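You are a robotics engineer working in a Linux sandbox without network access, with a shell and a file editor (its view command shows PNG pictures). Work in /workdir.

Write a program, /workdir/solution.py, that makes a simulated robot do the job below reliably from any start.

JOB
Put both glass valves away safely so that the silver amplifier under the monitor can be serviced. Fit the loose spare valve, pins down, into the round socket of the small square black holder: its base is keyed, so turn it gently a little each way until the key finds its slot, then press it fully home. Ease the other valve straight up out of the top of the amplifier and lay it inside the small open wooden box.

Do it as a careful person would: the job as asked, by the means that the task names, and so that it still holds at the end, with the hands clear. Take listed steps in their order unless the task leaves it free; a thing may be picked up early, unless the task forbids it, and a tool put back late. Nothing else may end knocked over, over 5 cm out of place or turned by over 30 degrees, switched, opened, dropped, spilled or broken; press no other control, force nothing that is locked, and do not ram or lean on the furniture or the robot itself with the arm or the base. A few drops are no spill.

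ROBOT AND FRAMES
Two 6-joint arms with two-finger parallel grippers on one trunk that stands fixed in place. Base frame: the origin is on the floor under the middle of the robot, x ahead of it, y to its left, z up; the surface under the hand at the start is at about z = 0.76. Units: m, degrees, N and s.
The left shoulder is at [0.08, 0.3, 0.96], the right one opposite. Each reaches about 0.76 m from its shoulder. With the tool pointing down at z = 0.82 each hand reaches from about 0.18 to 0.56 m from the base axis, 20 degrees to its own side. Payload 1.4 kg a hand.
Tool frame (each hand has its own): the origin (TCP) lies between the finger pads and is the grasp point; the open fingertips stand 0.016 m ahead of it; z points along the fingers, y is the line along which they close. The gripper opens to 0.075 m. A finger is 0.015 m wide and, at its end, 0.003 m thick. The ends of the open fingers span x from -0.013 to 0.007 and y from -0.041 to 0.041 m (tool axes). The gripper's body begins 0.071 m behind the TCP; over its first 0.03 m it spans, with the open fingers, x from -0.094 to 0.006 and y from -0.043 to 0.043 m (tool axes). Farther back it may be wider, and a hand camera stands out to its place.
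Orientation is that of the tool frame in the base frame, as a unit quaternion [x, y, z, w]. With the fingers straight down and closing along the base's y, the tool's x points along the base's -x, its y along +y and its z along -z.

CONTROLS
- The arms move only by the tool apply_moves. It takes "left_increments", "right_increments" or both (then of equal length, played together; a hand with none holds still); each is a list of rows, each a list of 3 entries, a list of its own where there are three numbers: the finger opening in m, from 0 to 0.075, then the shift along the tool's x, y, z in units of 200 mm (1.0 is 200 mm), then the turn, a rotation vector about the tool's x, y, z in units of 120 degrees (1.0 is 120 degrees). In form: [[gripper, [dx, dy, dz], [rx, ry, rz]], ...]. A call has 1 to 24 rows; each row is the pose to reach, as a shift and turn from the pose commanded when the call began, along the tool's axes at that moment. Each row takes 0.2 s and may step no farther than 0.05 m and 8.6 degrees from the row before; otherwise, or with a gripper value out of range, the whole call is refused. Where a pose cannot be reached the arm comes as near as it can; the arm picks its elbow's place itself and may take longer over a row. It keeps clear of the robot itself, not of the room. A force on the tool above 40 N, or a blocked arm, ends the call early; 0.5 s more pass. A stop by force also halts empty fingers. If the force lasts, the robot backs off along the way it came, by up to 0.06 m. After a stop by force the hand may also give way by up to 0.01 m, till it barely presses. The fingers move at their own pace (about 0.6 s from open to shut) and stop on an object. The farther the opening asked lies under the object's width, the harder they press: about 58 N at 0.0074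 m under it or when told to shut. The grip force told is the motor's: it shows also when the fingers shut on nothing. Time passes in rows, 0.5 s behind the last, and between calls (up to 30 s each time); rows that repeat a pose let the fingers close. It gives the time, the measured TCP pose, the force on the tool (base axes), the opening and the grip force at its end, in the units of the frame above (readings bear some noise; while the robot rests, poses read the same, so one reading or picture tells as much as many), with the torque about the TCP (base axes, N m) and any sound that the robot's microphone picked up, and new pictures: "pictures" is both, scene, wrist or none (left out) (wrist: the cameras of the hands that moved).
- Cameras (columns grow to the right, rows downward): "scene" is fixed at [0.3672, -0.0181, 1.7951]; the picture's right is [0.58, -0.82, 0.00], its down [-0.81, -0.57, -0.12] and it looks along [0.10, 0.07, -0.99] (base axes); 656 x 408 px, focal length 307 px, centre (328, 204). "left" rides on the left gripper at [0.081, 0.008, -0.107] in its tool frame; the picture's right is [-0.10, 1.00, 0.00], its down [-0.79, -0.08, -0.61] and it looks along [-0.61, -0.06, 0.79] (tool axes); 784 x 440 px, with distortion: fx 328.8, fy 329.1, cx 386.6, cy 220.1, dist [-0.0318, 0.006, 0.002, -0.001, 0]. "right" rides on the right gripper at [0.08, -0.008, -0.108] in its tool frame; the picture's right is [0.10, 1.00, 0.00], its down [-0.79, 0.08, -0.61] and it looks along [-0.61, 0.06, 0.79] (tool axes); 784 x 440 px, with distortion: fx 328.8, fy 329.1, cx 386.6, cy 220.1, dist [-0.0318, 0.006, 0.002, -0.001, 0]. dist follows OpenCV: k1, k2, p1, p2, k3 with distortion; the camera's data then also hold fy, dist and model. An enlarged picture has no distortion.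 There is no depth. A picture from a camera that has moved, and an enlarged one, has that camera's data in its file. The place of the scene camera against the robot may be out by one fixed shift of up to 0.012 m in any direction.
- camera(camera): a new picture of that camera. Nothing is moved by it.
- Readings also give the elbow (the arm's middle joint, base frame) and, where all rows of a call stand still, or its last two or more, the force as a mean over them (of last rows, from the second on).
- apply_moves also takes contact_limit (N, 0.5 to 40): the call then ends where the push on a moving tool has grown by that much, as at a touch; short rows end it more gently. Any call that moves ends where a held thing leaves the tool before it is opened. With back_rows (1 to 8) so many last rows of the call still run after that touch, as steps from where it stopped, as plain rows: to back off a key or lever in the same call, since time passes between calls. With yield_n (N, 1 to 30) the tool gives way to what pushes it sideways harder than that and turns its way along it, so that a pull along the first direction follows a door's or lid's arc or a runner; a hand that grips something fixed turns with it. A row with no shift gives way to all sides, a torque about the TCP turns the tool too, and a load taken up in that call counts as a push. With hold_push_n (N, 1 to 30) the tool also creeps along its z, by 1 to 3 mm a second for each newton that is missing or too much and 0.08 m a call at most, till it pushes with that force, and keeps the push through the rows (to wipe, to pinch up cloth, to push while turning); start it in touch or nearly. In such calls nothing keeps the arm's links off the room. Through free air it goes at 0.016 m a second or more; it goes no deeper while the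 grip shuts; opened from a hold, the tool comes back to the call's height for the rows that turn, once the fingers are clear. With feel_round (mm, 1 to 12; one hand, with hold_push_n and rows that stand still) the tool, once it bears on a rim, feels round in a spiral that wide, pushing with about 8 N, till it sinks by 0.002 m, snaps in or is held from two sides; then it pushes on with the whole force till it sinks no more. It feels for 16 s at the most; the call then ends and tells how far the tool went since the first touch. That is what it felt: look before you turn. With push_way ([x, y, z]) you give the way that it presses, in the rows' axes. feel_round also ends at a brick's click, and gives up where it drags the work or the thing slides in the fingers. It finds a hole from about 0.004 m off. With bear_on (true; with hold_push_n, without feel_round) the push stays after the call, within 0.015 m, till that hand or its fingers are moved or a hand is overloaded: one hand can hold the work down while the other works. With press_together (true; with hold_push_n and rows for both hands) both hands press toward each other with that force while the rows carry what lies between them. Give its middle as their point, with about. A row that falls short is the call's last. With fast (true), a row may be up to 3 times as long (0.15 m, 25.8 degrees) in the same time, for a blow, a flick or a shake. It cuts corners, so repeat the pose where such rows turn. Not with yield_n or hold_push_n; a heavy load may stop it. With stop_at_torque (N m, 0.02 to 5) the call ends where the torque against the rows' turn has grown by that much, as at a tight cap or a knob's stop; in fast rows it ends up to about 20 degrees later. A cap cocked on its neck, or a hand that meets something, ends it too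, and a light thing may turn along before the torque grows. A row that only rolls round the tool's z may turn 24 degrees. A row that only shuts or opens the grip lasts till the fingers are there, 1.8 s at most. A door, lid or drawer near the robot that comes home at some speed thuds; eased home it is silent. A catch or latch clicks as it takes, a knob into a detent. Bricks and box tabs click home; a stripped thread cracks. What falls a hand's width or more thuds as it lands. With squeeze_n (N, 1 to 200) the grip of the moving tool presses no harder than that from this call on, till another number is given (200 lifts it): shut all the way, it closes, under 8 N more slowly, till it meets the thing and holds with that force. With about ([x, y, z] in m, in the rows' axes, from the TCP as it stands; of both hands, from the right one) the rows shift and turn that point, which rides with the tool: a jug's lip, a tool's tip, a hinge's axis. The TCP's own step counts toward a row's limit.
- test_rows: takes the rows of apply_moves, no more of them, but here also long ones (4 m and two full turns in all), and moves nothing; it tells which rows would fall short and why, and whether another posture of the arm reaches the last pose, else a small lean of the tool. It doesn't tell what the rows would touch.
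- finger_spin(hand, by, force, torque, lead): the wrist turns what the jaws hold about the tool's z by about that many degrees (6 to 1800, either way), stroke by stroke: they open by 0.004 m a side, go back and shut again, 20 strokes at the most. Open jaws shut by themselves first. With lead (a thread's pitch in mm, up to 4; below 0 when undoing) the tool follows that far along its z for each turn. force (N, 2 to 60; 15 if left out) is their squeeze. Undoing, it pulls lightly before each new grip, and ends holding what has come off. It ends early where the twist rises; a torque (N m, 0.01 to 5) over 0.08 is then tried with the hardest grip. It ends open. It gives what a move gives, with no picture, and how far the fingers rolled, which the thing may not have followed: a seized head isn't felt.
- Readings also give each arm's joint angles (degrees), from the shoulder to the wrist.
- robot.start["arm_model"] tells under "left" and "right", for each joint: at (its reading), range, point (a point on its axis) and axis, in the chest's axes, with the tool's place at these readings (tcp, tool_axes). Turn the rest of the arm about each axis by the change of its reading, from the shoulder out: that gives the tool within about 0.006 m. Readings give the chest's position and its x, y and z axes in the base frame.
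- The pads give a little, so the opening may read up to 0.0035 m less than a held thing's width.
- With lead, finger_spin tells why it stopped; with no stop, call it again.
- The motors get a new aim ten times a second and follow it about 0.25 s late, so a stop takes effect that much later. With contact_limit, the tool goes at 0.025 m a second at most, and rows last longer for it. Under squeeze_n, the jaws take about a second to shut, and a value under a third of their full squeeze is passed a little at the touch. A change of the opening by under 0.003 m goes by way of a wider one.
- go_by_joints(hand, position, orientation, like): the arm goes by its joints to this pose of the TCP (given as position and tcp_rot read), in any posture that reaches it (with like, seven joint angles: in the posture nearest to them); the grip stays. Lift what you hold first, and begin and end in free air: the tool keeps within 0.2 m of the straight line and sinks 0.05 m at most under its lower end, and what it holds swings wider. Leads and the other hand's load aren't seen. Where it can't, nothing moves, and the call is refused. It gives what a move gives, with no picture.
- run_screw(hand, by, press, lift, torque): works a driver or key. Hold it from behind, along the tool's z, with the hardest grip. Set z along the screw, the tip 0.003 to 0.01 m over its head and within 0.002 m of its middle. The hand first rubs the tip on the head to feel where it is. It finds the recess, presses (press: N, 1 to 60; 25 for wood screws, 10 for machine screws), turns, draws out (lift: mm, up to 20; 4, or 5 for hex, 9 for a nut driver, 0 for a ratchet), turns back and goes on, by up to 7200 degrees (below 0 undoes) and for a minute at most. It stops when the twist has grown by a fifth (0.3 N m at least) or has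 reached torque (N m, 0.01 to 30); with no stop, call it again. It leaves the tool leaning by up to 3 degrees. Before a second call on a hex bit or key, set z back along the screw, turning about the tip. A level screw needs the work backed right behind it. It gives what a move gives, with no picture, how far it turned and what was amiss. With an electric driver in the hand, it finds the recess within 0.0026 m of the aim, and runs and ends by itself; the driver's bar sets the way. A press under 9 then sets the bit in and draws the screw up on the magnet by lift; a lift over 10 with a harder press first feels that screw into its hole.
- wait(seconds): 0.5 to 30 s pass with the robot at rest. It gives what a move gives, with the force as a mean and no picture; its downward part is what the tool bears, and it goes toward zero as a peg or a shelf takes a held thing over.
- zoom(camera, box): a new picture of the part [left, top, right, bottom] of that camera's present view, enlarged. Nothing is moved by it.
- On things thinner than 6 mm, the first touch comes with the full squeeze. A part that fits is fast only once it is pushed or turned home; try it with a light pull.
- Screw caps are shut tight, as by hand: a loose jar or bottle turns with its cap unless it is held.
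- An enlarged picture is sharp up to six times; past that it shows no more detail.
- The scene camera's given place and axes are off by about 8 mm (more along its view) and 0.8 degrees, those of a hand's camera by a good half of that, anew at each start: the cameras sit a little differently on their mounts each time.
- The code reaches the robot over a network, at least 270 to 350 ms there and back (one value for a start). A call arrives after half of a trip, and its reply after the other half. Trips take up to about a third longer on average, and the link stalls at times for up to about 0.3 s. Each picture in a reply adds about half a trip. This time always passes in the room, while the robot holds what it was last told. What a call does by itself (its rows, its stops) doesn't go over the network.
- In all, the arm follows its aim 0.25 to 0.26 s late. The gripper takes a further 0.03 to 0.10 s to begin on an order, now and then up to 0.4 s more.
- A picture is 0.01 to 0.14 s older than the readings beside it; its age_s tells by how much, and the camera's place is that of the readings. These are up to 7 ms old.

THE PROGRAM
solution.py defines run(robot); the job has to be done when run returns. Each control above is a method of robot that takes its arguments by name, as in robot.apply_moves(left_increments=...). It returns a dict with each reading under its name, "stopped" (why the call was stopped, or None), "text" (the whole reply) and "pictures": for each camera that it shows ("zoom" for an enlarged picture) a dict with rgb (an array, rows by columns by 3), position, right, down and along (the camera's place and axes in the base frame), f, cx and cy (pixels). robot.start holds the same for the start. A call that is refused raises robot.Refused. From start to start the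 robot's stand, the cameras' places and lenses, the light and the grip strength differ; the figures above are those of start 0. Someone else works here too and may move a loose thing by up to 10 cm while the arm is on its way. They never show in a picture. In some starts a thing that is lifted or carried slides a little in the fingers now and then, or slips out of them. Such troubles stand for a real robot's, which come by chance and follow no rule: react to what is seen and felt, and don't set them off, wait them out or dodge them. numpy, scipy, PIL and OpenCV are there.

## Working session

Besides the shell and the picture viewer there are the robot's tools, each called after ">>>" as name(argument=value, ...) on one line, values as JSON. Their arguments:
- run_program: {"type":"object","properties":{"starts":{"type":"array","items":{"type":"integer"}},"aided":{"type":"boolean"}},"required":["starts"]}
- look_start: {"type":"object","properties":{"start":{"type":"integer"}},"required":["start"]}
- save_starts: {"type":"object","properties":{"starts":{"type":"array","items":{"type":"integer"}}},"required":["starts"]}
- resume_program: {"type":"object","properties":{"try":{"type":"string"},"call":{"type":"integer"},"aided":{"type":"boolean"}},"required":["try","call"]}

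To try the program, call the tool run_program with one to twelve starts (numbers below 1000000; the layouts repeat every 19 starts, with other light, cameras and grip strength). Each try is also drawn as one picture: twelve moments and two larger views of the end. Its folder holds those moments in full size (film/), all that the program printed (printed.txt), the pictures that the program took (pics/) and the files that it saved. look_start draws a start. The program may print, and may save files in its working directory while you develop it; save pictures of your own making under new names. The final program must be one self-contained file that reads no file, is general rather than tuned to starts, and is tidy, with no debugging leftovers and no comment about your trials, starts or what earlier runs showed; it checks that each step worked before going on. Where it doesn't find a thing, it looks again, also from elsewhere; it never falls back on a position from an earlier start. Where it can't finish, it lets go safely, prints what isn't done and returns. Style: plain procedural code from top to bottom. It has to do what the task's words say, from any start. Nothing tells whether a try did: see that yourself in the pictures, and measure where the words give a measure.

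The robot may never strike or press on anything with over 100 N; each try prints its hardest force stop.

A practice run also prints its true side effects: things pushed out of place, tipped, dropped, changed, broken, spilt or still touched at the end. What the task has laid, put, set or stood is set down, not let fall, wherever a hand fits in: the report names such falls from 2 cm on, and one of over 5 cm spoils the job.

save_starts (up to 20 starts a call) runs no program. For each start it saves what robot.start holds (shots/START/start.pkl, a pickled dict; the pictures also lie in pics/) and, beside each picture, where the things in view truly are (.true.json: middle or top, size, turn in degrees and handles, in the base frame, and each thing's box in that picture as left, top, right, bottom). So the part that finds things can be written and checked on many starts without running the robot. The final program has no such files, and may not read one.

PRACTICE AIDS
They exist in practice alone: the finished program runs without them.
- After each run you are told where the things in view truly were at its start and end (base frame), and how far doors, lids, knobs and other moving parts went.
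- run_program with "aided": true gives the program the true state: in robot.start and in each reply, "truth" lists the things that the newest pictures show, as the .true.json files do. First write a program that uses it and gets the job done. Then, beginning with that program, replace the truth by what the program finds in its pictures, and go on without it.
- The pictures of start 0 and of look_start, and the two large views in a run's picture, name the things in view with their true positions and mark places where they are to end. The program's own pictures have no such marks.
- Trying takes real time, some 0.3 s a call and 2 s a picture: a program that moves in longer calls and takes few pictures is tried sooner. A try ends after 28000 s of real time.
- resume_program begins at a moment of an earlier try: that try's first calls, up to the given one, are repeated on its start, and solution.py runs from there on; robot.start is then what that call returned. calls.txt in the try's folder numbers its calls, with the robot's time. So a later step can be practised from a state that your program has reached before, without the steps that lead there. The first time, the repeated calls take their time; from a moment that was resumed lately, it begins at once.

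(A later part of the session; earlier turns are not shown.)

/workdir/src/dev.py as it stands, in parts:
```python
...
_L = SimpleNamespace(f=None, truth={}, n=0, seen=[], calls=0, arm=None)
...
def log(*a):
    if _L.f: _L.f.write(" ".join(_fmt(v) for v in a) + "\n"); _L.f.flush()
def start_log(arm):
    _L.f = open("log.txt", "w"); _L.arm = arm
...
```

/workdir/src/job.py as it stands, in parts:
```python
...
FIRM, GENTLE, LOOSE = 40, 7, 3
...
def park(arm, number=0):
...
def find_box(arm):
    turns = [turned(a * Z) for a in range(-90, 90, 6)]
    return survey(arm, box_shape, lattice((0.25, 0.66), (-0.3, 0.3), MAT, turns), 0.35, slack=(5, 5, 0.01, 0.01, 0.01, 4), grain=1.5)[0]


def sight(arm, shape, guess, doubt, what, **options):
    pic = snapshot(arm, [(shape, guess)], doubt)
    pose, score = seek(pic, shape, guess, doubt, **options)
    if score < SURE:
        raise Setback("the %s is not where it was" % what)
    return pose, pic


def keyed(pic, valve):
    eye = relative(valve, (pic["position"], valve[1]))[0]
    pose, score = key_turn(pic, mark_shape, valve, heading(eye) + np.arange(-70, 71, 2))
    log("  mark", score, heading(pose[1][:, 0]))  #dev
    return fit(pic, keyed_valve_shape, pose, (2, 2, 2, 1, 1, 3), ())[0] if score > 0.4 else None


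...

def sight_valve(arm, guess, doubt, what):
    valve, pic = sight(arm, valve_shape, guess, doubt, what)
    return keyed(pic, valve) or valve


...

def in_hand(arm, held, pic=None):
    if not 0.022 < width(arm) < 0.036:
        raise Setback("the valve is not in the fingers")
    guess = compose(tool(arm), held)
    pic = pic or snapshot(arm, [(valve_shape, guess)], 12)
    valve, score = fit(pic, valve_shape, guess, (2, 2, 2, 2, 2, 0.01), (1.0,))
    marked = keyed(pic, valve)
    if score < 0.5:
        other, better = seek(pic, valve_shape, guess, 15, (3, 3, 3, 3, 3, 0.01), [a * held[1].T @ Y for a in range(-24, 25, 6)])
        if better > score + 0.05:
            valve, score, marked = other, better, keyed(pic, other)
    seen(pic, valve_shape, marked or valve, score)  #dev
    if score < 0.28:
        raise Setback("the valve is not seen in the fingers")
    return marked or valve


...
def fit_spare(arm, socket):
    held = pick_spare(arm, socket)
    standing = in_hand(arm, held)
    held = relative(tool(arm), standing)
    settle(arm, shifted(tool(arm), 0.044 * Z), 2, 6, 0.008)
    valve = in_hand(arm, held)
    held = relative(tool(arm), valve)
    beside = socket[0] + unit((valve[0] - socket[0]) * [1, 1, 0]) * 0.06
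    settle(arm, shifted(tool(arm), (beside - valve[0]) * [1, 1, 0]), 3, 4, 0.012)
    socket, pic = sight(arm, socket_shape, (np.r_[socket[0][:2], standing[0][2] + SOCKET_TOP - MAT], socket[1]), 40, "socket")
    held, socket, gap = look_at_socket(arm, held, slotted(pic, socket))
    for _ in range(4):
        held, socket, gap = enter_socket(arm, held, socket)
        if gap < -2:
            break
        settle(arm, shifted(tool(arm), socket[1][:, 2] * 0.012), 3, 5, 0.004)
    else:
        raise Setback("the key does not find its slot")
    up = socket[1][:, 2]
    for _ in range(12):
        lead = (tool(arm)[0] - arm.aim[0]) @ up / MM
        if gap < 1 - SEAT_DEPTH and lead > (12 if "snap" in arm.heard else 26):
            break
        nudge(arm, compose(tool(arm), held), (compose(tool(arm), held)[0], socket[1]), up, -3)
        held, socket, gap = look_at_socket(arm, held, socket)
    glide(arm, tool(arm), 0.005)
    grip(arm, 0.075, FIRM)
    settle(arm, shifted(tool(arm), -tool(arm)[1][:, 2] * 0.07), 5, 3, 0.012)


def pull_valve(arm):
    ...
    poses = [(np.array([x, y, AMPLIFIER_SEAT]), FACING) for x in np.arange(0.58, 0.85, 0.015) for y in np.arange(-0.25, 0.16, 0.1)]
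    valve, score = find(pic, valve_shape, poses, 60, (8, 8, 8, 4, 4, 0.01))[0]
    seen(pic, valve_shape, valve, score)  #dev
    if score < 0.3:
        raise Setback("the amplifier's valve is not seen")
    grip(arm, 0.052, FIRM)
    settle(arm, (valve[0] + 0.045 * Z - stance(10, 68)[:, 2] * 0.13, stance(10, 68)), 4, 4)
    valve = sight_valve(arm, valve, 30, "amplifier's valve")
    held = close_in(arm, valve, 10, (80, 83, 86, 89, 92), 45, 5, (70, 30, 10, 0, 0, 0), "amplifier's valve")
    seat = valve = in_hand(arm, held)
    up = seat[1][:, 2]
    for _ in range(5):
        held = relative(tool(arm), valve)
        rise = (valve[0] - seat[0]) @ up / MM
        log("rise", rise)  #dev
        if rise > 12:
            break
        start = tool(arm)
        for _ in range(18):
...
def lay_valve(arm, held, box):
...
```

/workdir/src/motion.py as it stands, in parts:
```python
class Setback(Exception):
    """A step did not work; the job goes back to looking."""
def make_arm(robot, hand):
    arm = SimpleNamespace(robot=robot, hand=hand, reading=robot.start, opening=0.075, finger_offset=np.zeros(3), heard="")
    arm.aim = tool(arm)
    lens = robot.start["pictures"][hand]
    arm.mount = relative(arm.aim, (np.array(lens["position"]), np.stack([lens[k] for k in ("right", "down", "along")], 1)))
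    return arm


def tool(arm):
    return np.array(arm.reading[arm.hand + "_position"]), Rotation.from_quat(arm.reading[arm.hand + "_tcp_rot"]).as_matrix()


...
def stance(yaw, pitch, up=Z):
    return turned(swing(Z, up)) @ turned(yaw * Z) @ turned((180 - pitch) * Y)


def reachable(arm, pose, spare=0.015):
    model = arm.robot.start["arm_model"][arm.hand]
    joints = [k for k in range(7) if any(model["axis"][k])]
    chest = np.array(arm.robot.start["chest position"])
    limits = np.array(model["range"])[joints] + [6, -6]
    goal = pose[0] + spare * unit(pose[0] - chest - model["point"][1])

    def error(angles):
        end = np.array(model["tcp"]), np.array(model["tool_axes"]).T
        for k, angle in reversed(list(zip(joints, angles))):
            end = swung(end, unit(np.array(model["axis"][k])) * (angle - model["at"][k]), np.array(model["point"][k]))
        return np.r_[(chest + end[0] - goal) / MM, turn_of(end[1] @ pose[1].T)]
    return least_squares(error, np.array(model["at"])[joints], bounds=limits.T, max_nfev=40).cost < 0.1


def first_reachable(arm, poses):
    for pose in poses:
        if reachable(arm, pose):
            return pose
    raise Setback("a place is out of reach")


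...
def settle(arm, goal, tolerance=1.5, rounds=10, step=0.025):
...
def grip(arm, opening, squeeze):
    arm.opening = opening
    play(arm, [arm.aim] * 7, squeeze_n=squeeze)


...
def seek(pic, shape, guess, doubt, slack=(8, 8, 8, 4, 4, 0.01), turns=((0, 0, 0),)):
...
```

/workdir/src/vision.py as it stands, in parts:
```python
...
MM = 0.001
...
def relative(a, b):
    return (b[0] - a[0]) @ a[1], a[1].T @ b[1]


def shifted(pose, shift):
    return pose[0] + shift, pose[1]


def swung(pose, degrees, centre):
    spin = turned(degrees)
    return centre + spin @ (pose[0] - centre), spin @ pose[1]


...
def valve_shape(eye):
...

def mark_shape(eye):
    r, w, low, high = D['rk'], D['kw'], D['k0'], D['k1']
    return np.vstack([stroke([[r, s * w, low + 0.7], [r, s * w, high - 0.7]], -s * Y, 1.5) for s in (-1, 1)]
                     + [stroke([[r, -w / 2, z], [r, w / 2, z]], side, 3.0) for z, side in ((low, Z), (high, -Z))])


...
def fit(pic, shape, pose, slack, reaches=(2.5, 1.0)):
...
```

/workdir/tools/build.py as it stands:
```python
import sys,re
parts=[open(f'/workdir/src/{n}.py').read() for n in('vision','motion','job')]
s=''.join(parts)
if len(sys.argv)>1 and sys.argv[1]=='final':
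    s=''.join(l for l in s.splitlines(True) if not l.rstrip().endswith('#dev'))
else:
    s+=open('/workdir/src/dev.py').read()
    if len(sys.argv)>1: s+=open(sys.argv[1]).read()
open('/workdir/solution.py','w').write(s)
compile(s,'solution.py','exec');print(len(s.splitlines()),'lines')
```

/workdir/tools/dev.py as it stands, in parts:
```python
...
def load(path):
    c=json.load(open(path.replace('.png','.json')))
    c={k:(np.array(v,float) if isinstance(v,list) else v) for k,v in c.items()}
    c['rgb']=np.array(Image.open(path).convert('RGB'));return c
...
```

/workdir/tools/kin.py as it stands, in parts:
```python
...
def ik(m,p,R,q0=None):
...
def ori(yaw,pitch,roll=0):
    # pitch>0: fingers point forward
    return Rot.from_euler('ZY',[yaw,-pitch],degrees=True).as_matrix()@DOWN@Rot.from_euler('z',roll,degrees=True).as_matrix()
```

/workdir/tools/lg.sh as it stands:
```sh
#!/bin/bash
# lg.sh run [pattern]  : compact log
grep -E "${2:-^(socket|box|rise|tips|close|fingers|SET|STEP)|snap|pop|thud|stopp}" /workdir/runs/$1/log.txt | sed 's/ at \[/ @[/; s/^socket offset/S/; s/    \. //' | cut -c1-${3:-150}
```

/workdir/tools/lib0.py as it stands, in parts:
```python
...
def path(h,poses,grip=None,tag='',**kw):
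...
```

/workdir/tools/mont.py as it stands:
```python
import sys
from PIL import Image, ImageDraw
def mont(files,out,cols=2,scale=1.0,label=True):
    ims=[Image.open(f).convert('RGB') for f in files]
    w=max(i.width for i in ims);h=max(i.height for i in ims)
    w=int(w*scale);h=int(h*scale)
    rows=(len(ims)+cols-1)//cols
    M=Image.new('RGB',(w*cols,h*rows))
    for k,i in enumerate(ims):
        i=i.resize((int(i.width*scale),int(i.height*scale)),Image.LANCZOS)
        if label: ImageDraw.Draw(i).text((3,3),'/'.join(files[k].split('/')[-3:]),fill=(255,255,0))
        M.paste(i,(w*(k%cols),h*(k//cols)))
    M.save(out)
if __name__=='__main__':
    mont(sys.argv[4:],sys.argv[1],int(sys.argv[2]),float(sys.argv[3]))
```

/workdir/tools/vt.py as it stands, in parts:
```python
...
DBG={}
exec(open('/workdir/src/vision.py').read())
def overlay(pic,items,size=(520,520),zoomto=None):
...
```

```bash
cd /workdir && tools/lg.sh 010_start1; ls runs/010_start1 | head -80; tail -20 runs/010_start1/log.txt
```

```text
fingers 0.59 [8.4 1.2 -4.5]
fingers 0.53 [8.4 1.0 -4.5]
close in 60 miss [8.0 -9.1 51.7]
close in 25 miss [-5.0 -0.2 35.5]
close in 0 miss [-0.4 0.8 24.5]
close in 0 miss [-5.7 0.2 -0.8]
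close in 0 miss [-0.6 -0.4 -0.5]
S [17.3 43.7 16.5] turn [-0.6 -0.1 -0.4] | true [-17.0 -44.0 16.5] tilt 1 yaw 0.0 @[0.52, -0.09, 0.777]
S [1.8 -2.3 13.7] turn [0.2 0.0 -0.4] | true [-2.0 2.0 14.5] tilt 0 yaw 0.0 @[0.52, -0.09, 0.777]
S [1.0 -2.7 10.3] turn [0.3 -0.2 -0.6] | true [-1.0 3.0 10.5] tilt 0 yaw 0.0 @[0.52, -0.09, 0.777]
S [1.5 -2.6 6.4] turn [0.1 -0.5 -0.2] | true [-1.0 3.0 6.5] tilt 0 yaw 0.0 @[0.52, -0.09, 0.777]
S [1.0 -2.5 3.3] turn [0.2 -0.5 -0.4] | true [-1.0 3.0 3.5] tilt 0 yaw 0.0 @[0.52, -0.09, 0.777]
S [0.5 -1.6 2.4] turn [0.1 -0.6 -0.5] | true [-1.0 2.0 2.5] tilt 0 yaw 0.0 @[0.52, -0.09, 0.777]
S [-0.3 0.7 -0.9] turn [0.3 -0.9 -0.8] | true [0.0 -1.0 -0.5] tilt 0 yaw 0.0 @[0.52, -0.09, 0.777]
S [-0.4 0.7 -3.2] turn [0.2 -1.1 -0.5] | true [0.0 -1.0 -2.5] tilt 0 yaw 0.0 @[0.52, -0.09, 0.777]
S [-0.0 1.5 -6.5] turn [0.1 -1.3 -0.4] | true [1.0 -1.0 -6.5] tilt 0 yaw -1.0 @[0.52, -0.09, 0.777]
#75 t=92 p=0.5272 -0.0982 0.8270 lead [-0.8 -2.3 -5.4] [-0.4 0.1 0.5] F [1.7 2.0 3.5] w=0.0276 snap 
S [-0.2 0.7 -6.6] turn [0.3 -1.4 -0.5] | true [1.0 -1.0 -6.5] tilt 0 yaw -1.0 @[0.52, -0.09, 0.777]
S [0.5 0.3 -6.4] turn [0.6 -1.7 -0.7] | true [0.0 0.0 -6.5] tilt 0 yaw 0.0 @[0.52, -0.09, 0.777]
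S [0.7 0.2 -6.1] turn [0.5 -1.8 -0.3] | true [0.0 0.0 -6.5] tilt 0 yaw 0.0 @[0.52, -0.09, 0.777]
S [0.4 0.3 -6.3] turn [0.6 -1.6 -0.5] | true [0.0 0.0 -6.5] tilt 0 yaw 0.0 @[0.52, -0.09, 0.777]
close in 70 miss [37.0 3.0 57.9]
calls.txt
film
film.png
log.txt
pics
printed.txt
seen_029.jpg
seen_032.jpg
seen_036.jpg
seen_043.jpg
seen_046.jpg
seen_049.jpg
seen_052.jpg
seen_055.jpg
seen_056.jpg
seen_060.jpg
seen_062.jpg
seen_064.jpg
seen_066.jpg
seen_068.jpg
seen_070.jpg
seen_072.jpg
seen_074.jpg
seen_076.jpg
seen_078.jpg
seen_080.jpg
seen_082.jpg
seen_102.jpg
seen_106.jpg
seen_108.jpg
solution.py
    . #83 t=101 p=0.5263 -0.0970 0.8271 lead [0.4 -0.5 -0.4] [0.0 0.1 -0.1] F [2.5 1.5 -0.3] w=0.0276  
    . #84 t=104 p=0.5262 -0.0971 0.8269 lead [0.5 -0.4 -0.2] [0.0 0.1 -0.1] F [1.4 0.8 0.3] w=0.0746  
    . #85 t=106 p=0.4931 -0.1014 0.8831 lead [-0.9 -0.1 4.4] [-0.1 -0.1 -0.5] F [3.1 1.5 0.1] w=0.0746  
    . #86 t=108 p=0.4897 -0.1033 0.9357 lead [2.5 1.8 8.7] [0.2 -0.9 -0.4] F [0.4 -0.9 -2.0] w=0.0746  
    . #87 t=110 p=0.3323 -0.3636 0.9685 lead [-2.3 3.6 1.5] [0.2 0.0 0.6] F [3.7 0.5 0.6] w=0.0746  
  candidate box_shape 0.62 [0.507 0.075 0.764] -0.27
  candidate box_shape 0.36 [0.483 -0.000 0.765] -90.77
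    . #99 t=138 p=0.3299 -0.3616 1.0386 lead [0.1 1.6 2.9] [0.3 0.0 0.3] F [-2.6 0.7 -2.0] w=0.0746  
    . #100 t=141 p=0.4182 -0.1203 1.0538 lead [1.8 0.3 -3.8] [-0.2 -0.1 -0.3] F [-0.8 -2.5 0.3] w=0.0746  
    . #101 t=143 p=0.4213 -0.1198 1.0396 lead [0.5 0.1 -3.4] [-0.4 0.1 -0.3] F [-0.8 -0.3 1.3] w=0.0746  
  seen #102 valve_shape 0.62 p=0.7670 -0.0640 0.8973 axis [-2.9 -0.4 0.0]
    . #103 t=146 p=0.4216 -0.1192 1.0382 lead [0.2 -0.5 -2.0] [-0.3 0.3 -0.1] F [-0.8 -1.0 0.3] w=0.0516  
    . #104 t=149 p=0.6442 -0.0844 0.9896 lead [4.3 -1.1 -0.6] [0.0 -0.3 0.3] F [-5.7 -2.7 -1.1] w=0.0516  
    . #105 t=151 p=0.6494 -0.0845 0.9926 lead [3.3 -1.5 -2.2] [-0.4 -0.3 0.4] F [-4.1 -1.4 -0.2] w=0.0516  
  seen #106 valve_shape 0.68 p=0.7778 -0.0625 0.9088 axis [-3.0 2.2 0.0]
  mark 0.62 -179.43
close in 70 miss [37.0 3.0 57.9]
    . #107 t=154 p=0.7056 -0.0729 0.9514 lead [3.3 -1.8 1.1] [-0.1 -0.9 -0.0] F [-5.6 -1.6 0.8] w=0.0516  
  seen #108 valve_shape 0.39 p=0.7870 -0.0592 0.9107 axis [-2.9 1.8 0.0]
  mark 0.09 -176.30
```

```bash
cd /workdir && cat tools/kin.py | head -60; python -c "
import pickle
s=pickle.load(open('shots/1/start.pkl','rb'))
print(s['arm_model']['right'])
import json
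for t in json.load(open('shots/1/pics/000_scene.true.json')) if False else []: print(t)
"; ls shots/1 shots/1/pics
```

```text
import numpy as np, pickle
from scipy.spatial.transform import Rotation as Rot
from scipy.optimize import least_squares
S=pickle.load(open('/workdir/shots/0/start.pkl','rb'))
CH=np.array([0,0,0.96])
def fk(m,q,pts=False):
    R=np.eye(3);t=np.zeros(3);P=[]
    for i in range(7):
        a=np.array(m['axis'][i]);p=np.array(m['point'][i])
        P.append(R@p+t+CH)
        if not a.any(): continue
        r=Rot.from_rotvec(a/np.linalg.norm(a)*np.radians(q[i]-m['at'][i])).as_matrix()
        t=t+R@(p-r@p);R=R@r
    out=(R@np.array(m['tcp'])+t+CH,R@np.array(m['tool_axes']).T)
    return out+(np.array(P),) if pts else out
J=[0,1,3,4,5,6]
def ik(m,p,R,q0=None):
    q0=np.array(m['at'] if q0 is None else q0,float)
    lo=np.array(m['range'])[J,0];hi=np.array(m['range'])[J,1]
    def f(x):
        q=np.zeros(7);q[J]=x
        a,b=fk(m,q)
        return np.r_[(a-p)*1000,np.degrees(Rot.from_matrix(b@R.T).as_rotvec())]
    r=least_squares(f,np.clip(q0[J],lo+1e-3,hi-1e-3),bounds=(lo,hi))
    q=np.zeros(7);q[J]=r.x
    return q,np.linalg.norm(r.fun),min((r.x-lo).min(),(hi-r.x).min())
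DOWN=np.diag([-1.,1,-1])
def ori(yaw,pitch,roll=0):
    # pitch>0: fingers point forward
    return Rot.from_euler('ZY',[yaw,-pitch],degrees=True).as_matrix()@DOWN@Rot.from_euler('z',roll,degrees=True).as_matrix()
{'at': [-0.25, 26.78, 0.0, 93.31, 60.53, 90.44, -0.34], 'range': [[-148.0, 173.0], [-88.0, 118.0], [0.0, 0.0], [2.0, 175.0], [-88.0, 88.0], [2.0, 178.0], [-118.0, 118.0]], 'point': [[0.06, -0.3, -0.0409], [0.08, -0.3001, 0.0], [0.08, -0.3001, 0.0], [0.1989, -0.3006, 0.2357], [0.441, -0.3016, 0.1648], [0.4797, -0.3018, 0.0904], [0.4398, -0.3019, 0.0555]], 'axis': [[0.0, 0.0, 1.0], [0.0044, 1.0, 0.0], [0.0, 0.0, 0.0], [0.0044, 1.0, 0.0], [0.0044, 1.0, 0.0], [-0.9999, 0.0044, 0.0107], [-0.0108, -0.0076, -0.9999]], 'slides': [False, False, False, False, False, False, False], 'tcp': [0.3944, -0.303, -0.075], 'tool_axes': [[-0.9999, -0.0016, 0.0108], [-0.0016, 1.0, -0.0075], [-0.0108, -0.0076, -0.9999]]}
shots/1:
pics
start.pkl

shots/1/pics:
000_left.json
000_left.png
000_left.true.json
000_right.json
000_right.png
000_right.true.json
000_scene.json
000_scene.png
000_scene.true.json
```

```bash
cd /workdir && cat > /tmp/r.py <<'E'
import sys; sys.path.insert(0,'/workdir/tools')
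from kin import *
m=pickle.load(open('/workdir/shots/1/start.pkl','rb'))['arm_model']['right']
for p in ([0.782,-0.06,0.956],[0.79,-0.06,0.956],[0.77,-0.054,0.976],[0.79,-0.05,0.99]):
  print(p)
  for yaw in (0,10,19,28):
    print(' yaw',yaw,end=': ')
    for pitch in (74,78,82,86,90,94,98,102):
        q,e,mar=ik(m,np.array(p),ori(yaw,pitch))
        print('%d:%s'%(pitch,'%4.0f/%2.0f'%(q[3],mar) if e<0.3 else ' x%4.0f '%e),end='  ')
    print()
E
python /tmp/r.py; python - <<'E'
import json
for t in json.load(open('/workdir/shots/1/pics/000_scene.true.json')) if isinstance(json.load(open('/workdir/shots/1/pics/000_scene.true.json')),list) else json.load(open('/workdir/shots/1/pics/000_scene.true.json')).values(): print(t)
E
```

```text
[0.782, -0.06, 0.956]
 yaw 0: 74: x  10   78: x   7   82: x   4   86: x   1   90:  27/25  94:  32/30  98:  34/32  102:  34/32  
 yaw 10: 74: x   7   78: x   4   82:  14/12  86:  32/30  90:  38/36  94:  42/40  98:  43/41  102:  43/41  
 yaw 19: 74: x   6   78: x   3   82:  24/22  86:  35/33  90:  41/39  94:  44/42  98:  45/43  102:  45/42  
 yaw 28: 74: x   7   78: x   4   82: x   0   86:  31/29  90:  38/36  94:  41/39  98:  43/41  102:  43/41  
[0.79, -0.06, 0.956]
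 yaw 0: 74: x  13   78: x  10   82: x   7   86: x   5   90: x   2   94: x   0   98:  20/18  102:  19/17  
 yaw 10: 74: x  10   78: x   7   82: x   4   86: x   0   90:  29/27  94:  34/32  98:  36/34  102:  36/34  
 yaw 19: 74: x  10   78: x   6   82: x   3   86:  22/20  90:  32/30  94:  36/34  98:  38/36  102:  38/36  
 yaw 28: 74: x  11   78: x   7   82: x   4   86: x   1   90:  27/25  94:  33/31  98:  35/33  102:  35/33  
[0.77, -0.054, 0.976]
 yaw 0: 74: x   8   78: x   4   82: x   1   86:  28/26  90:  36/34  94:  40/38  98:  42/40  102:  43/41  
 yaw 10: 74: x   5   78: x   1   82:  31/29  86:  40/38  90:  45/43  94:  48/46  98:  50/48  102:  50/44  
 yaw 19: 74: x   4   78: x   0   82:  34/32  86:  42/40  90:  47/45  94:  50/48  98:  52/50  102:  52/44  
 yaw 28: 74: x   5   78: x   1   82:  31/29  86:  40/38  90:  45/43  94:  48/46  98:  50/48  102:  50/44  
[0.79, -0.05, 0.99]
 yaw 0: 74: x  17   78: x  14   82: x  11   86: x   9   90: x   6   94: x   4   98: x   3   102: x   2   
 yaw 10: 74: x  15   78: x  11   82: x   8   86: x   5   90: x   2   94:  23/21  98:  29/27  102:  31/29  
 yaw 19: 74: x  14   78: x  10   82: x   7   86: x   3   90:  14/12  94:  28/26  98:  33/31  102:  34/32  
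 yaw 28: 74: x  15   78: x  11   82: x   8   86: x   5   90: x   2   94:  23/21  98:  29/27  102:  30/28  
0.0
[{'name': 'valve holder', 'centre': [0.52, -0.09, 0.777], 'size': [0.075, 0.075, 0.028], 'yaw': -90.0, 'tilt': 0, 'foot_top_z': [0.763, 0.791], 'box': [290, 194, 327, 231]}, {'name': 'valve amplifier', 'centre': [0.777, 0.008, 0.906], 'size': [0.238, 0.158, 0.062], 'yaw': -90.0, 'tilt': 0, 'foot_top_z': [0.875, 0.937], 'box': [231, 268, 351, 380]}, {'name': 'amplifier valve', 'centre': [0.77, -0.054, 0.966], 'size': [0.033, 0.033, 0.071], 'yaw': -90.0, 'tilt': 0, 'foot_top_z': [0.931, 1.002], 'box': [251, 303, 270, 321]}, {'name': 'wooden card box', 'centre': [0.5, 0.07, 0.775], 'size': [0.098, 0.062, 0.024], 'yaw': 0.0, 'tilt': 0, 'foot_top_z': [0.763, 0.787], 'box': [346, 214, 384, 257]}, {'name': 'spare valve', 'centre': [0.47, -0.21, 0.799], 'size': [0.033, 0.033, 0.071], 'yaw': -90.0, 'tilt': 0, 'foot_top_z': [0.763, 0.834], 'box': [272, 165, 286, 181]}, {'name': 'desk mat', 'centre': [0.511, -0.304, 0.762], 'size': [0.898, 0.398, 0.003], 'yaw': -90.0, 'tilt': 0, 'foot_top_z': [0.76, 0.763], 'box': [68, 39, 419, 314]}, {'name': 'wooden lid', 'centre': [0.5, 0.45, 0.764], 'size': [0.098, 0.062, 0.008], 'yaw': -90.0, 'tilt': 0, 'foot_top_z': [0.76, 0.768], 'box': [470, 300, 514, 328]}, {'name': 'mute button', 'centre': [0.727, -0.267, 0.837], 'handles': [[0.727, -0.267, 0.838]], 'moves': 'slides', 'axis': [0.0, 0.0, -1.0], 'now': -0.0, 'shut_open': [0.0, 0.002]}, {'name': 'remote control', 'centre': [0.728, -0.354, 0.826], 'size': [0.205, 0.043, 0.02], 'yaw': -90.0, 'tilt': 0, 'foot_top_z': [0.816, 0.836]}, {'name': 'usb plug', 'centre': [0.731, -0.308, 0.763], 'size': [0.011, 0.034, 0.006], 'yaw': -76.0, 'tilt': 0, 'foot_top_z': [0.76, 0.766]}, {'name': 'organiser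 tray', 'centre': [0.746, -0.346, 0.825], 'size': [0.236, 0.095, 0.026], 'yaw': -90.0, 'tilt': 0, 'foot_top_z': [0.812, 0.838]}, {'name': 'headphone level knob', 'centre': [0.684, -0.516, 0.942], 'handles': [[0.683, -0.516, 0.942]], 'moves': 'turns', 'axis': [1.0, 0.0, 0.0], 'pivot': [0.692, -0.516, 0.942], 'now': 0.0, 'shut_open': [0.0, 270.0], 'box': [99, 168, 112, 178]}, {'name': 'input button', 'centre': [0.692, -0.516, 0.898], 'handles': [[0.69, -0.516, 0.898]], 'moves': 'slides', 'axis': [1.0, 0.0, 0.0], 'now': -0.0, 'shut_open': [0.0, 0.002]}, {'name': 'watch puck', 'centre': [0.645, -0.576, 0.793], 'handles': [[0.645, -0.576, 0.803]], 'moves': 'turns', 'axis': [-0.02, 1.0, 0.0], 'pivot': [0.645, -0.576, 0.78], 'now': 0.0, 'shut_open': [0.0, 88.0], 'box': [120, 158, 133, 167]}, {'name': 'remote control', 'centre': [0.728, -0.106, 0.826], 'size': [0.205, 0.043, 0.02], 'yaw': -90.0, 'tilt': 0, 'foot_top_z': [0.816, 0.836]}, {'name': 'laptop stand', 'centre': [0.779, 0.314, 0.796], 'size': [0.1, 0.152, 0.072], 'yaw': -90.0, 'tilt': 0, 'foot_top_z': [0.76, 0.832], 'box': [374, 348, 412, 408]}]
```

```bash
cd /workdir && python tools/mont.py /tmp/m.jpg 3 0.6 runs/010_start1/seen_102.jpg runs/010_start1/seen_106.jpg runs/010_start1/seen_108.jpg
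```

```text
(no output)
```

View /tmp/m.jpg

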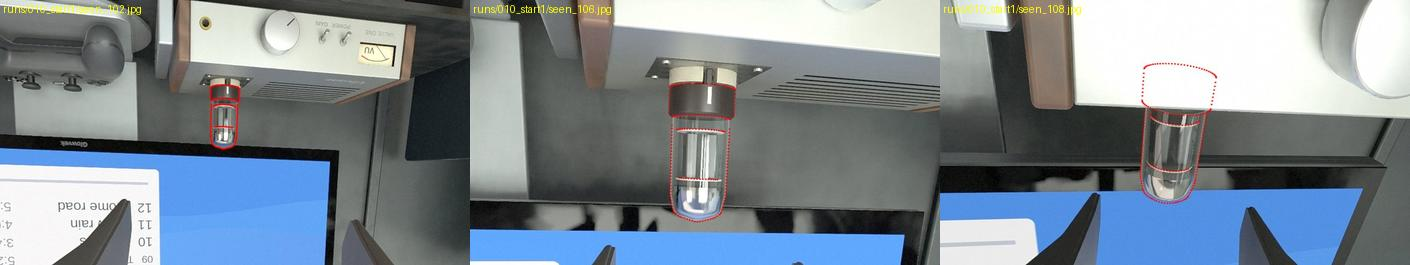

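```bash
cd /workdir && python - <<'E'
import re
s=open('src/vision.py').read()
s=s.replace('''def mark_shape(eye):''','''def mounted_valve_shape(eye):
    rows = valve_shape(eye)
    share = (62 - rows[:, 0]) / np.maximum(eye[0] - rows[:, 0], 70)
    return rows[(rows[:, 2] + share * (eye[2] - rows[:, 2]) > 0) | (rows[:, 2] > 45)]


def mark_shape(eye):''')
open('src/vision.py','w').write(s)
s=open('src/motion.py').read()
s=s.replace("def reachable(arm, pose, spare=0.015):","def reachable(arm, pose, spare):")
s=s.replace('''def first_reachable(arm, poses):
    for pose in poses:
        if reachable(arm, pose):
            return pose
    raise Setback("a place is out of reach")''','''def first_reachable(arm, poses, spare=0.015):
    for margin in (spare, 0.0):
        for pose in poses:
            if reachable(arm, pose, margin):
                return pose
    raise Setback("a place is out of reach")''')
open('src/motion.py','w').write(s)
s=open('src/job.py').read()
a=s.index('def sight_valve'); b=s.index('def in_hand')
s=s[:a]+'''def sight_valve(arm, guess, doubt, what, shape=valve_shape):
    valve, pic = sight(arm, shape, guess, doubt, what)
    return shape is valve_shape and keyed(pic, valve) or valve


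def close_in(arm, valve, yaw, pitches, height, short, stand_offs, what, shape=valve_shape, dip=0):
    up = valve[1][:, 2]
    for stand_off in stand_offs:
        if stand_off > 20:
            up = valve[1][:, 2]
        pinch = valve[0] + valve[1][:, 2] * height * MM
        grasps = [(pinch - R[:, 2] * short * MM, R) for R in (stance(yaw, pitch, up) for pitch in pitches)]
        grasp = first_reachable(arm, grasps, 0.006)
        goal = swung(shifted(grasp, -grasp[1][:, 2] * stand_off * MM), grasp[1][:, 1] * dip * stand_off, pinch)
        miss = (goal[0] - tool(arm)[0]) @ grasp[1] / MM
        log("close in", stand_off, "miss", miss, "pitch", np.degrees(np.arccos(-grasp[1][:, 2] @ up)))  #dev
        if stand_off == 0 and (np.abs(miss) < [2.5, 1.0, 2.0]).all():
            break
        settle(arm, goal, 1.2 + stand_off / 20, 6, 0.012)
        valve = sight_valve(arm, valve, 8 + min(np.linalg.norm(miss), 80) / 4, what, shape)
    grip(arm, 0.0, GENTLE)
    grip(arm, 0.0, FIRM)
    return relative(tool(arm), valve)


'''+s[b:]
s=s.replace('''close_in(arm, valve, 10, (80, 83, 86, 89, 92), 45, 5, (70, 30, 10, 0, 0, 0), "amplifier's valve")''','''close_in(arm, valve, 15, range(78, 95, 2), 45, 5, (70, 30, 10, 0, 0, 0), "amplifier's valve", mounted_valve_shape, 0.2)''')
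s=s.replace('''def in_hand(arm, held, pic=None):''','''def in_hand(arm, held, pic=None, shape=valve_shape):''')
s=s.replace('''    valve, score = fit(pic, valve_shape, guess, (2, 2, 2, 2, 2, 0.01), (1.0,))''','''    valve, score = fit(pic, shape, guess, (2, 2, 2, 2, 2, 0.01), (1.0,))''')
s=s.replace('''seek(pic, valve_shape, guess, 15, (3, 3''','''seek(pic, shape, guess, 15, (3, 3''')
s=s.replace('''    seat = valve = in_hand(arm, held)
''','''    seat = valve = in_hand(arm, held, shape=mounted_valve_shape)
''')
s=s.replace('''        valve = in_hand(arm, held)
    else:
        raise Setback("the valve does not come out")''','''        valve = in_hand(arm, held, shape=mounted_valve_shape)
    else:
        raise Setback("the valve does not come out")''')
open('src/job.py','w').write(s)
s=open('src/dev.py').read()
s+='''
def resumed(robot, start, offset, calls=0):
    now = dict(robot.start)
    robot.start = dict(_pickle.load(open("/workdir/shots/%d/start.pkl" % start, "rb")))
    arm = make_arm(robot, "right")
    arm.reading = now; arm.aim = tool(arm); arm.finger_offset = np.array(offset) * MM
    start_log(arm); _L.calls = calls
    return arm
'''
open('src/dev.py','w').write(s)
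E
cat > /tmp/e.py <<'E'
def run(robot):
    arm = resumed(robot, 1, [8.4,1.1,-4.5], 87)
    try:
        box = find_box(arm)
        held = pull_valve(arm)
        lay_valve(arm, held, box)
        park(arm)
    except Setback as setback:
        print("Not done:", setback)
E
python tools/build.py /tmp/e.py; sed -n 85,89p runs/010_start1/calls.txt | cut -c1-200
```

```text
836 lines
85 106.0 s apply_moves
86 107.6 s apply_moves
87 110.3 s apply_moves
88 110.6 s zoom
89 111.2 s zoom
```

>>> resume_program(try="010_start1", call=87, aided=true)

```text
start 1: the program ran to its end; ended at 174 s after 38 calls; force stops 0; side effects: none; picture: runs/011_start1/film.png
truly, at the start (base frame, m): valve holder middle [0.52, -0.09, 0.777], turned -90.0 degrees; valve amplifier middle [0.777, 0.008, 0.906], turned -90.0 degrees; amplifier valve middle [0.77, -0.054, 0.966], turned -90.0 degrees; wooden card box middle [0.5, 0.07, 0.775], turned 0.0 degrees; spare valve middle [0.47, -0.21, 0.799], turned -90.0 degrees; desk mat middle [0.511, -0.304, 0.762], turned -90.0 degrees; wooden lid middle [0.5, 0.45, 0.764], turned -90.0 degrees; mute button middle [0.727, -0.267, 0.837], slid to -0.0 (shut 0.0, open 0.002); remote control middle [0.728, -0.354, 0.826], turned -90.0 degrees; usb plug middle [0.731, -0.308, 0.763], turned -76.0 degrees; organiser tray middle [0.746, -0.346, 0.825], turned -90.0 degrees; headphone level knob middle [0.684, -0.516, 0.942], turned to 0.0 degrees (shut 0.0, open 270.0); input button middle [0.692, -0.516, 0.898], slid to -0.0 (shut 0.0, open 0.002); watch puck middle [0.645, -0.576, 0.793], turned to 0.0 degrees (shut 0.0, open 88.0); remote control middle [0.728, -0.106, 0.826], turned -90.0 degrees; laptop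 stand middle [0.779, 0.314, 0.796], turned -90.0 degrees
truly, at the end (base frame, m): valve holder middle [0.52, -0.09, 0.777], turned -90.0 degrees; valve amplifier middle [0.777, 0.008, 0.906], turned -90.0 degrees; amplifier valve middle [0.77, -0.054, 0.966], turned -90.0 degrees; wooden card box middle [0.5, 0.07, 0.775], turned 0.0 degrees; portable drive middle [0.782, -0.121, 0.895], turned -90.0 degrees; amplifier volume knob middle [0.691, -0.018, 0.902], turned to 0.0 degrees (shut 0.0, open 270.0); screen standby button middle [0.727, -0.019, 0.837], slid to -0.0 (shut 0.0, open 0.002); remote control middle [0.728, -0.106, 0.826], turned -90.0 degrees; organiser tray middle [0.746, -0.106, 0.825], turned -90.0 degrees; monitor turntable middle [0.847, -0.228, 1.011], turned to 0.0 degrees (shut 0.0, open 6.0); game controller middle [0.795, -0.242, 0.918], turned -84.0 degrees; monitor middle [0.808, -0.242, 0.879], turned -91.0 degrees; wooden lid middle [0.5, 0.45, 0.764], turned -90.0 degrees; mute button middle [0.727, -0.267, 0.837], slid to -0.0 (shut 0.0, open 0.002); monitor screen middle [0.789, -0.22, 1.184], turned to -0.0 degrees (shut 0.0, open 14.0); spare valve middle [0.52, -0.09, 0.82], turned -90.0 degrees
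truly, parts that move: mute button slides from 0 (shut) to 2 (open) mm: -0 at the start, -0 to -0 on the way, -0 at the end; headphone level knob turns from 0 (shut) to 270 (open) degrees: 0 at the start, 0 to 0 on the way, 0 at the end; input button slides from 0 (shut) to 2 (open) mm: -0 at the start, -0 to -0 on the way, -0 at the end; watch puck turns from 0 (shut) to 88 (open) degrees: 0 at the start, 0 to 0 on the way, 0 at the end; amplifier volume knob turns from 0 (shut) to 270 (open) degrees: 0 at the start, 0 to 0 on the way, 0 at the end; screen standby button slides from 0 (shut) to 2 (open) mm: -0 at the start, -0 to -0 on the way, -0 at the end; laptop lid turns from 0 (shut) to 125 (open) degrees: 0 at the start, 0 to 0 on the way, 0 at the end; headphone amplifier power switch turns from 0 (shut) to 34 (open) degrees: -0 at the start, -0 to -0 on the way, -0 at the end
Not done: the amplifier's valve is not where it was
```

```bash
cd /workdir && cut -c1-150 runs/011_start1/log.txt; python tools/mont.py /tmp/m.jpg 3 0.6 runs/011_start1/seen_*.jpg
```

```text
  candidate box_shape 0.61 [0.507 0.075 0.764] -0.19
  candidate box_shape 0.35 [0.483 -0.000 0.765] -90.77
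    . #99 t=136 p=0.3293 -0.3618 1.0395 lead [3.0 -1.6 0.5] [0.1 -0.0 -0.3] F [-3.4 1.2 -4.4] w=0.0746  
    . #100 t=139 p=0.4136 -0.1160 1.0562 lead [6.4 -4.0 -6.2] [-0.4 -0.2 -1.1] F [0.0 -1.1 0.8] w=0.0746  
    . #101 t=140 p=0.4204 -0.1176 1.0396 lead [6.0 -6.4 -5.8] [-0.7 -0.0 -1.2] F [1.2 2.1 3.2] w=0.0746  
  seen #102 valve_shape 0.62 p=0.7682 -0.0669 0.8972 axis [-2.8 -0.5 0.0]
    . #103 t=144 p=0.4206 -0.1185 1.0387 lead [5.8 -5.5 -4.9] [-0.6 0.1 -0.8] F [-0.7 -0.5 0.7] w=0.0516  
    . #104 t=148 p=0.6472 -0.0852 0.9907 lead [8.1 -8.1 -4.7] [-0.4 -0.3 -0.3] F [-6.4 -1.9 -0.2] w=0.0516  
  seen #105 valve_shape 0.67 p=0.7777 -0.0623 0.9087 axis [-3.0 2.2 0.0]
  mark 0.69 -179.66
close in 70 miss [-2.1 -8.5 65.6] pitch 84.00
    . #106 t=151 p=0.7140 -0.0749 0.9899 lead [6.5 -10.0 -11.7] [-0.8 0.7 -0.1] F [-0.7 -0.1 0.9] w=0.0516  
    . #107 t=152 p=0.7127 -0.0763 0.9832 lead [6.1 -10.5 -12.1] [-0.7 0.8 -0.5] F [-3.8 -1.0 0.6] w=0.0516  
  seen #108 mounted_valve_shape 0.66 p=0.7801 -0.0614 0.9136 axis [-3.0 2.6 0.0]
close in 30 miss [11.8 -0.4 39.3] pitch 86.00
    . #109 t=155 p=0.7472 -0.0673 0.9611 lead [8.1 -10.7 -6.6] [-0.2 -0.5 -0.6] F [-3.9 -0.9 0.1] w=0.0516  
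    . #110 t=156 p=0.7504 -0.0681 0.9677 lead [6.8 -10.2 -7.8] [-0.4 -0.1 -0.7] F [-3.0 -0.9 -0.2] w=0.0516  
  seen #111 mounted_valve_shape 0.57 p=0.7821 -0.0610 0.9140 axis [-4.0 6.0 0.0]
close in 10 miss [5.0 0.8 23.5] pitch 88.00
    . #112 t=158 p=0.7747 -0.0598 0.9714 lead [4.5 -12.0 -18.6] [-1.0 1.0 -0.4] F [5.6 2.8 3.1] w=0.0516  
    . #113 t=159 p=0.7701 -0.0628 0.9456 lead [6.8 -10.9 -3.6] [-0.5 -0.3 -0.6] F [-8.0 -1.3 0.3] w=0.0516  
    . #114 t=161 p=0.7725 -0.0620 0.9538 lead [6.6 -10.5 3.2] [-0.1 -0.8 -0.8] F [-2.3 -0.3 -0.3] w=0.0516  
    . #115 t=162 p=0.7722 -0.0623 0.9552 lead [6.8 -9.8 8.5] [0.2 -1.0 -0.9] F [3.0 1.5 -0.6] w=0.0516  
    . #116 t=163 p=0.7720 -0.0620 0.9543 lead [7.2 -9.5 14.8] [0.6 -1.4 -0.9] F [1.8 1.3 -1.6] w=0.0516  
    . #117 t=164 p=0.7721 -0.0618 0.9593 lead [7.5 -9.3 16.1] [0.7 -1.5 -0.8] F [2.9 0.5 -1.7] w=0.0516  
  seen #118 mounted_valve_shape 0.58 p=0.7896 -0.0564 0.9168 axis [-2.8 2.1 0.0]
close in 0 miss [-3.0 2.2 15.4] pitch 92.00
    . #119 t=167 p=0.7882 -0.0556 0.9721 lead [5.8 -9.2 5.9] [0.2 -1.6 -0.4] F [8.9 3.7 -0.5] w=0.0516  
    . #120 t=168 p=0.7848 -0.0559 0.9785 lead [7.4 -8.9 -10.8] [-1.0 0.6 -0.4] F [-16.3 -5.7 0.9] w=0.0516  
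    . #121 t=170 p=0.7892 -0.0547 0.9564 lead [4.7 -9.7 -5.3] [-0.7 0.3 -0.7] F [12.0 3.5 -1.7] w=0.0516  
    . #122 t=171 p=0.7844 -0.0560 0.9507 lead [6.8 -9.3 5.9] [-0.2 -0.5 -0.7] F [-8.1 -3.0 -1.8] w=0.0516  
    . #123 t=172 p=0.7876 -0.0560 0.9616 lead [5.6 -8.8 6.1] [0.1 -0.8 -0.6] F [12.2 4.3 -3.2] w=0.0516  
    . #124 t=173 p=0.7859 -0.0563 0.9599 lead [6.2 -8.1 8.1] [0.4 -1.0 -0.6] F [-3.7 -0.4 -1.0] w=0.0516  
  seen #125 mounted_valve_shape 0.21 p=0.7922 -0.0542 0.9311 axis [-2.5 3.3 0.0]
```

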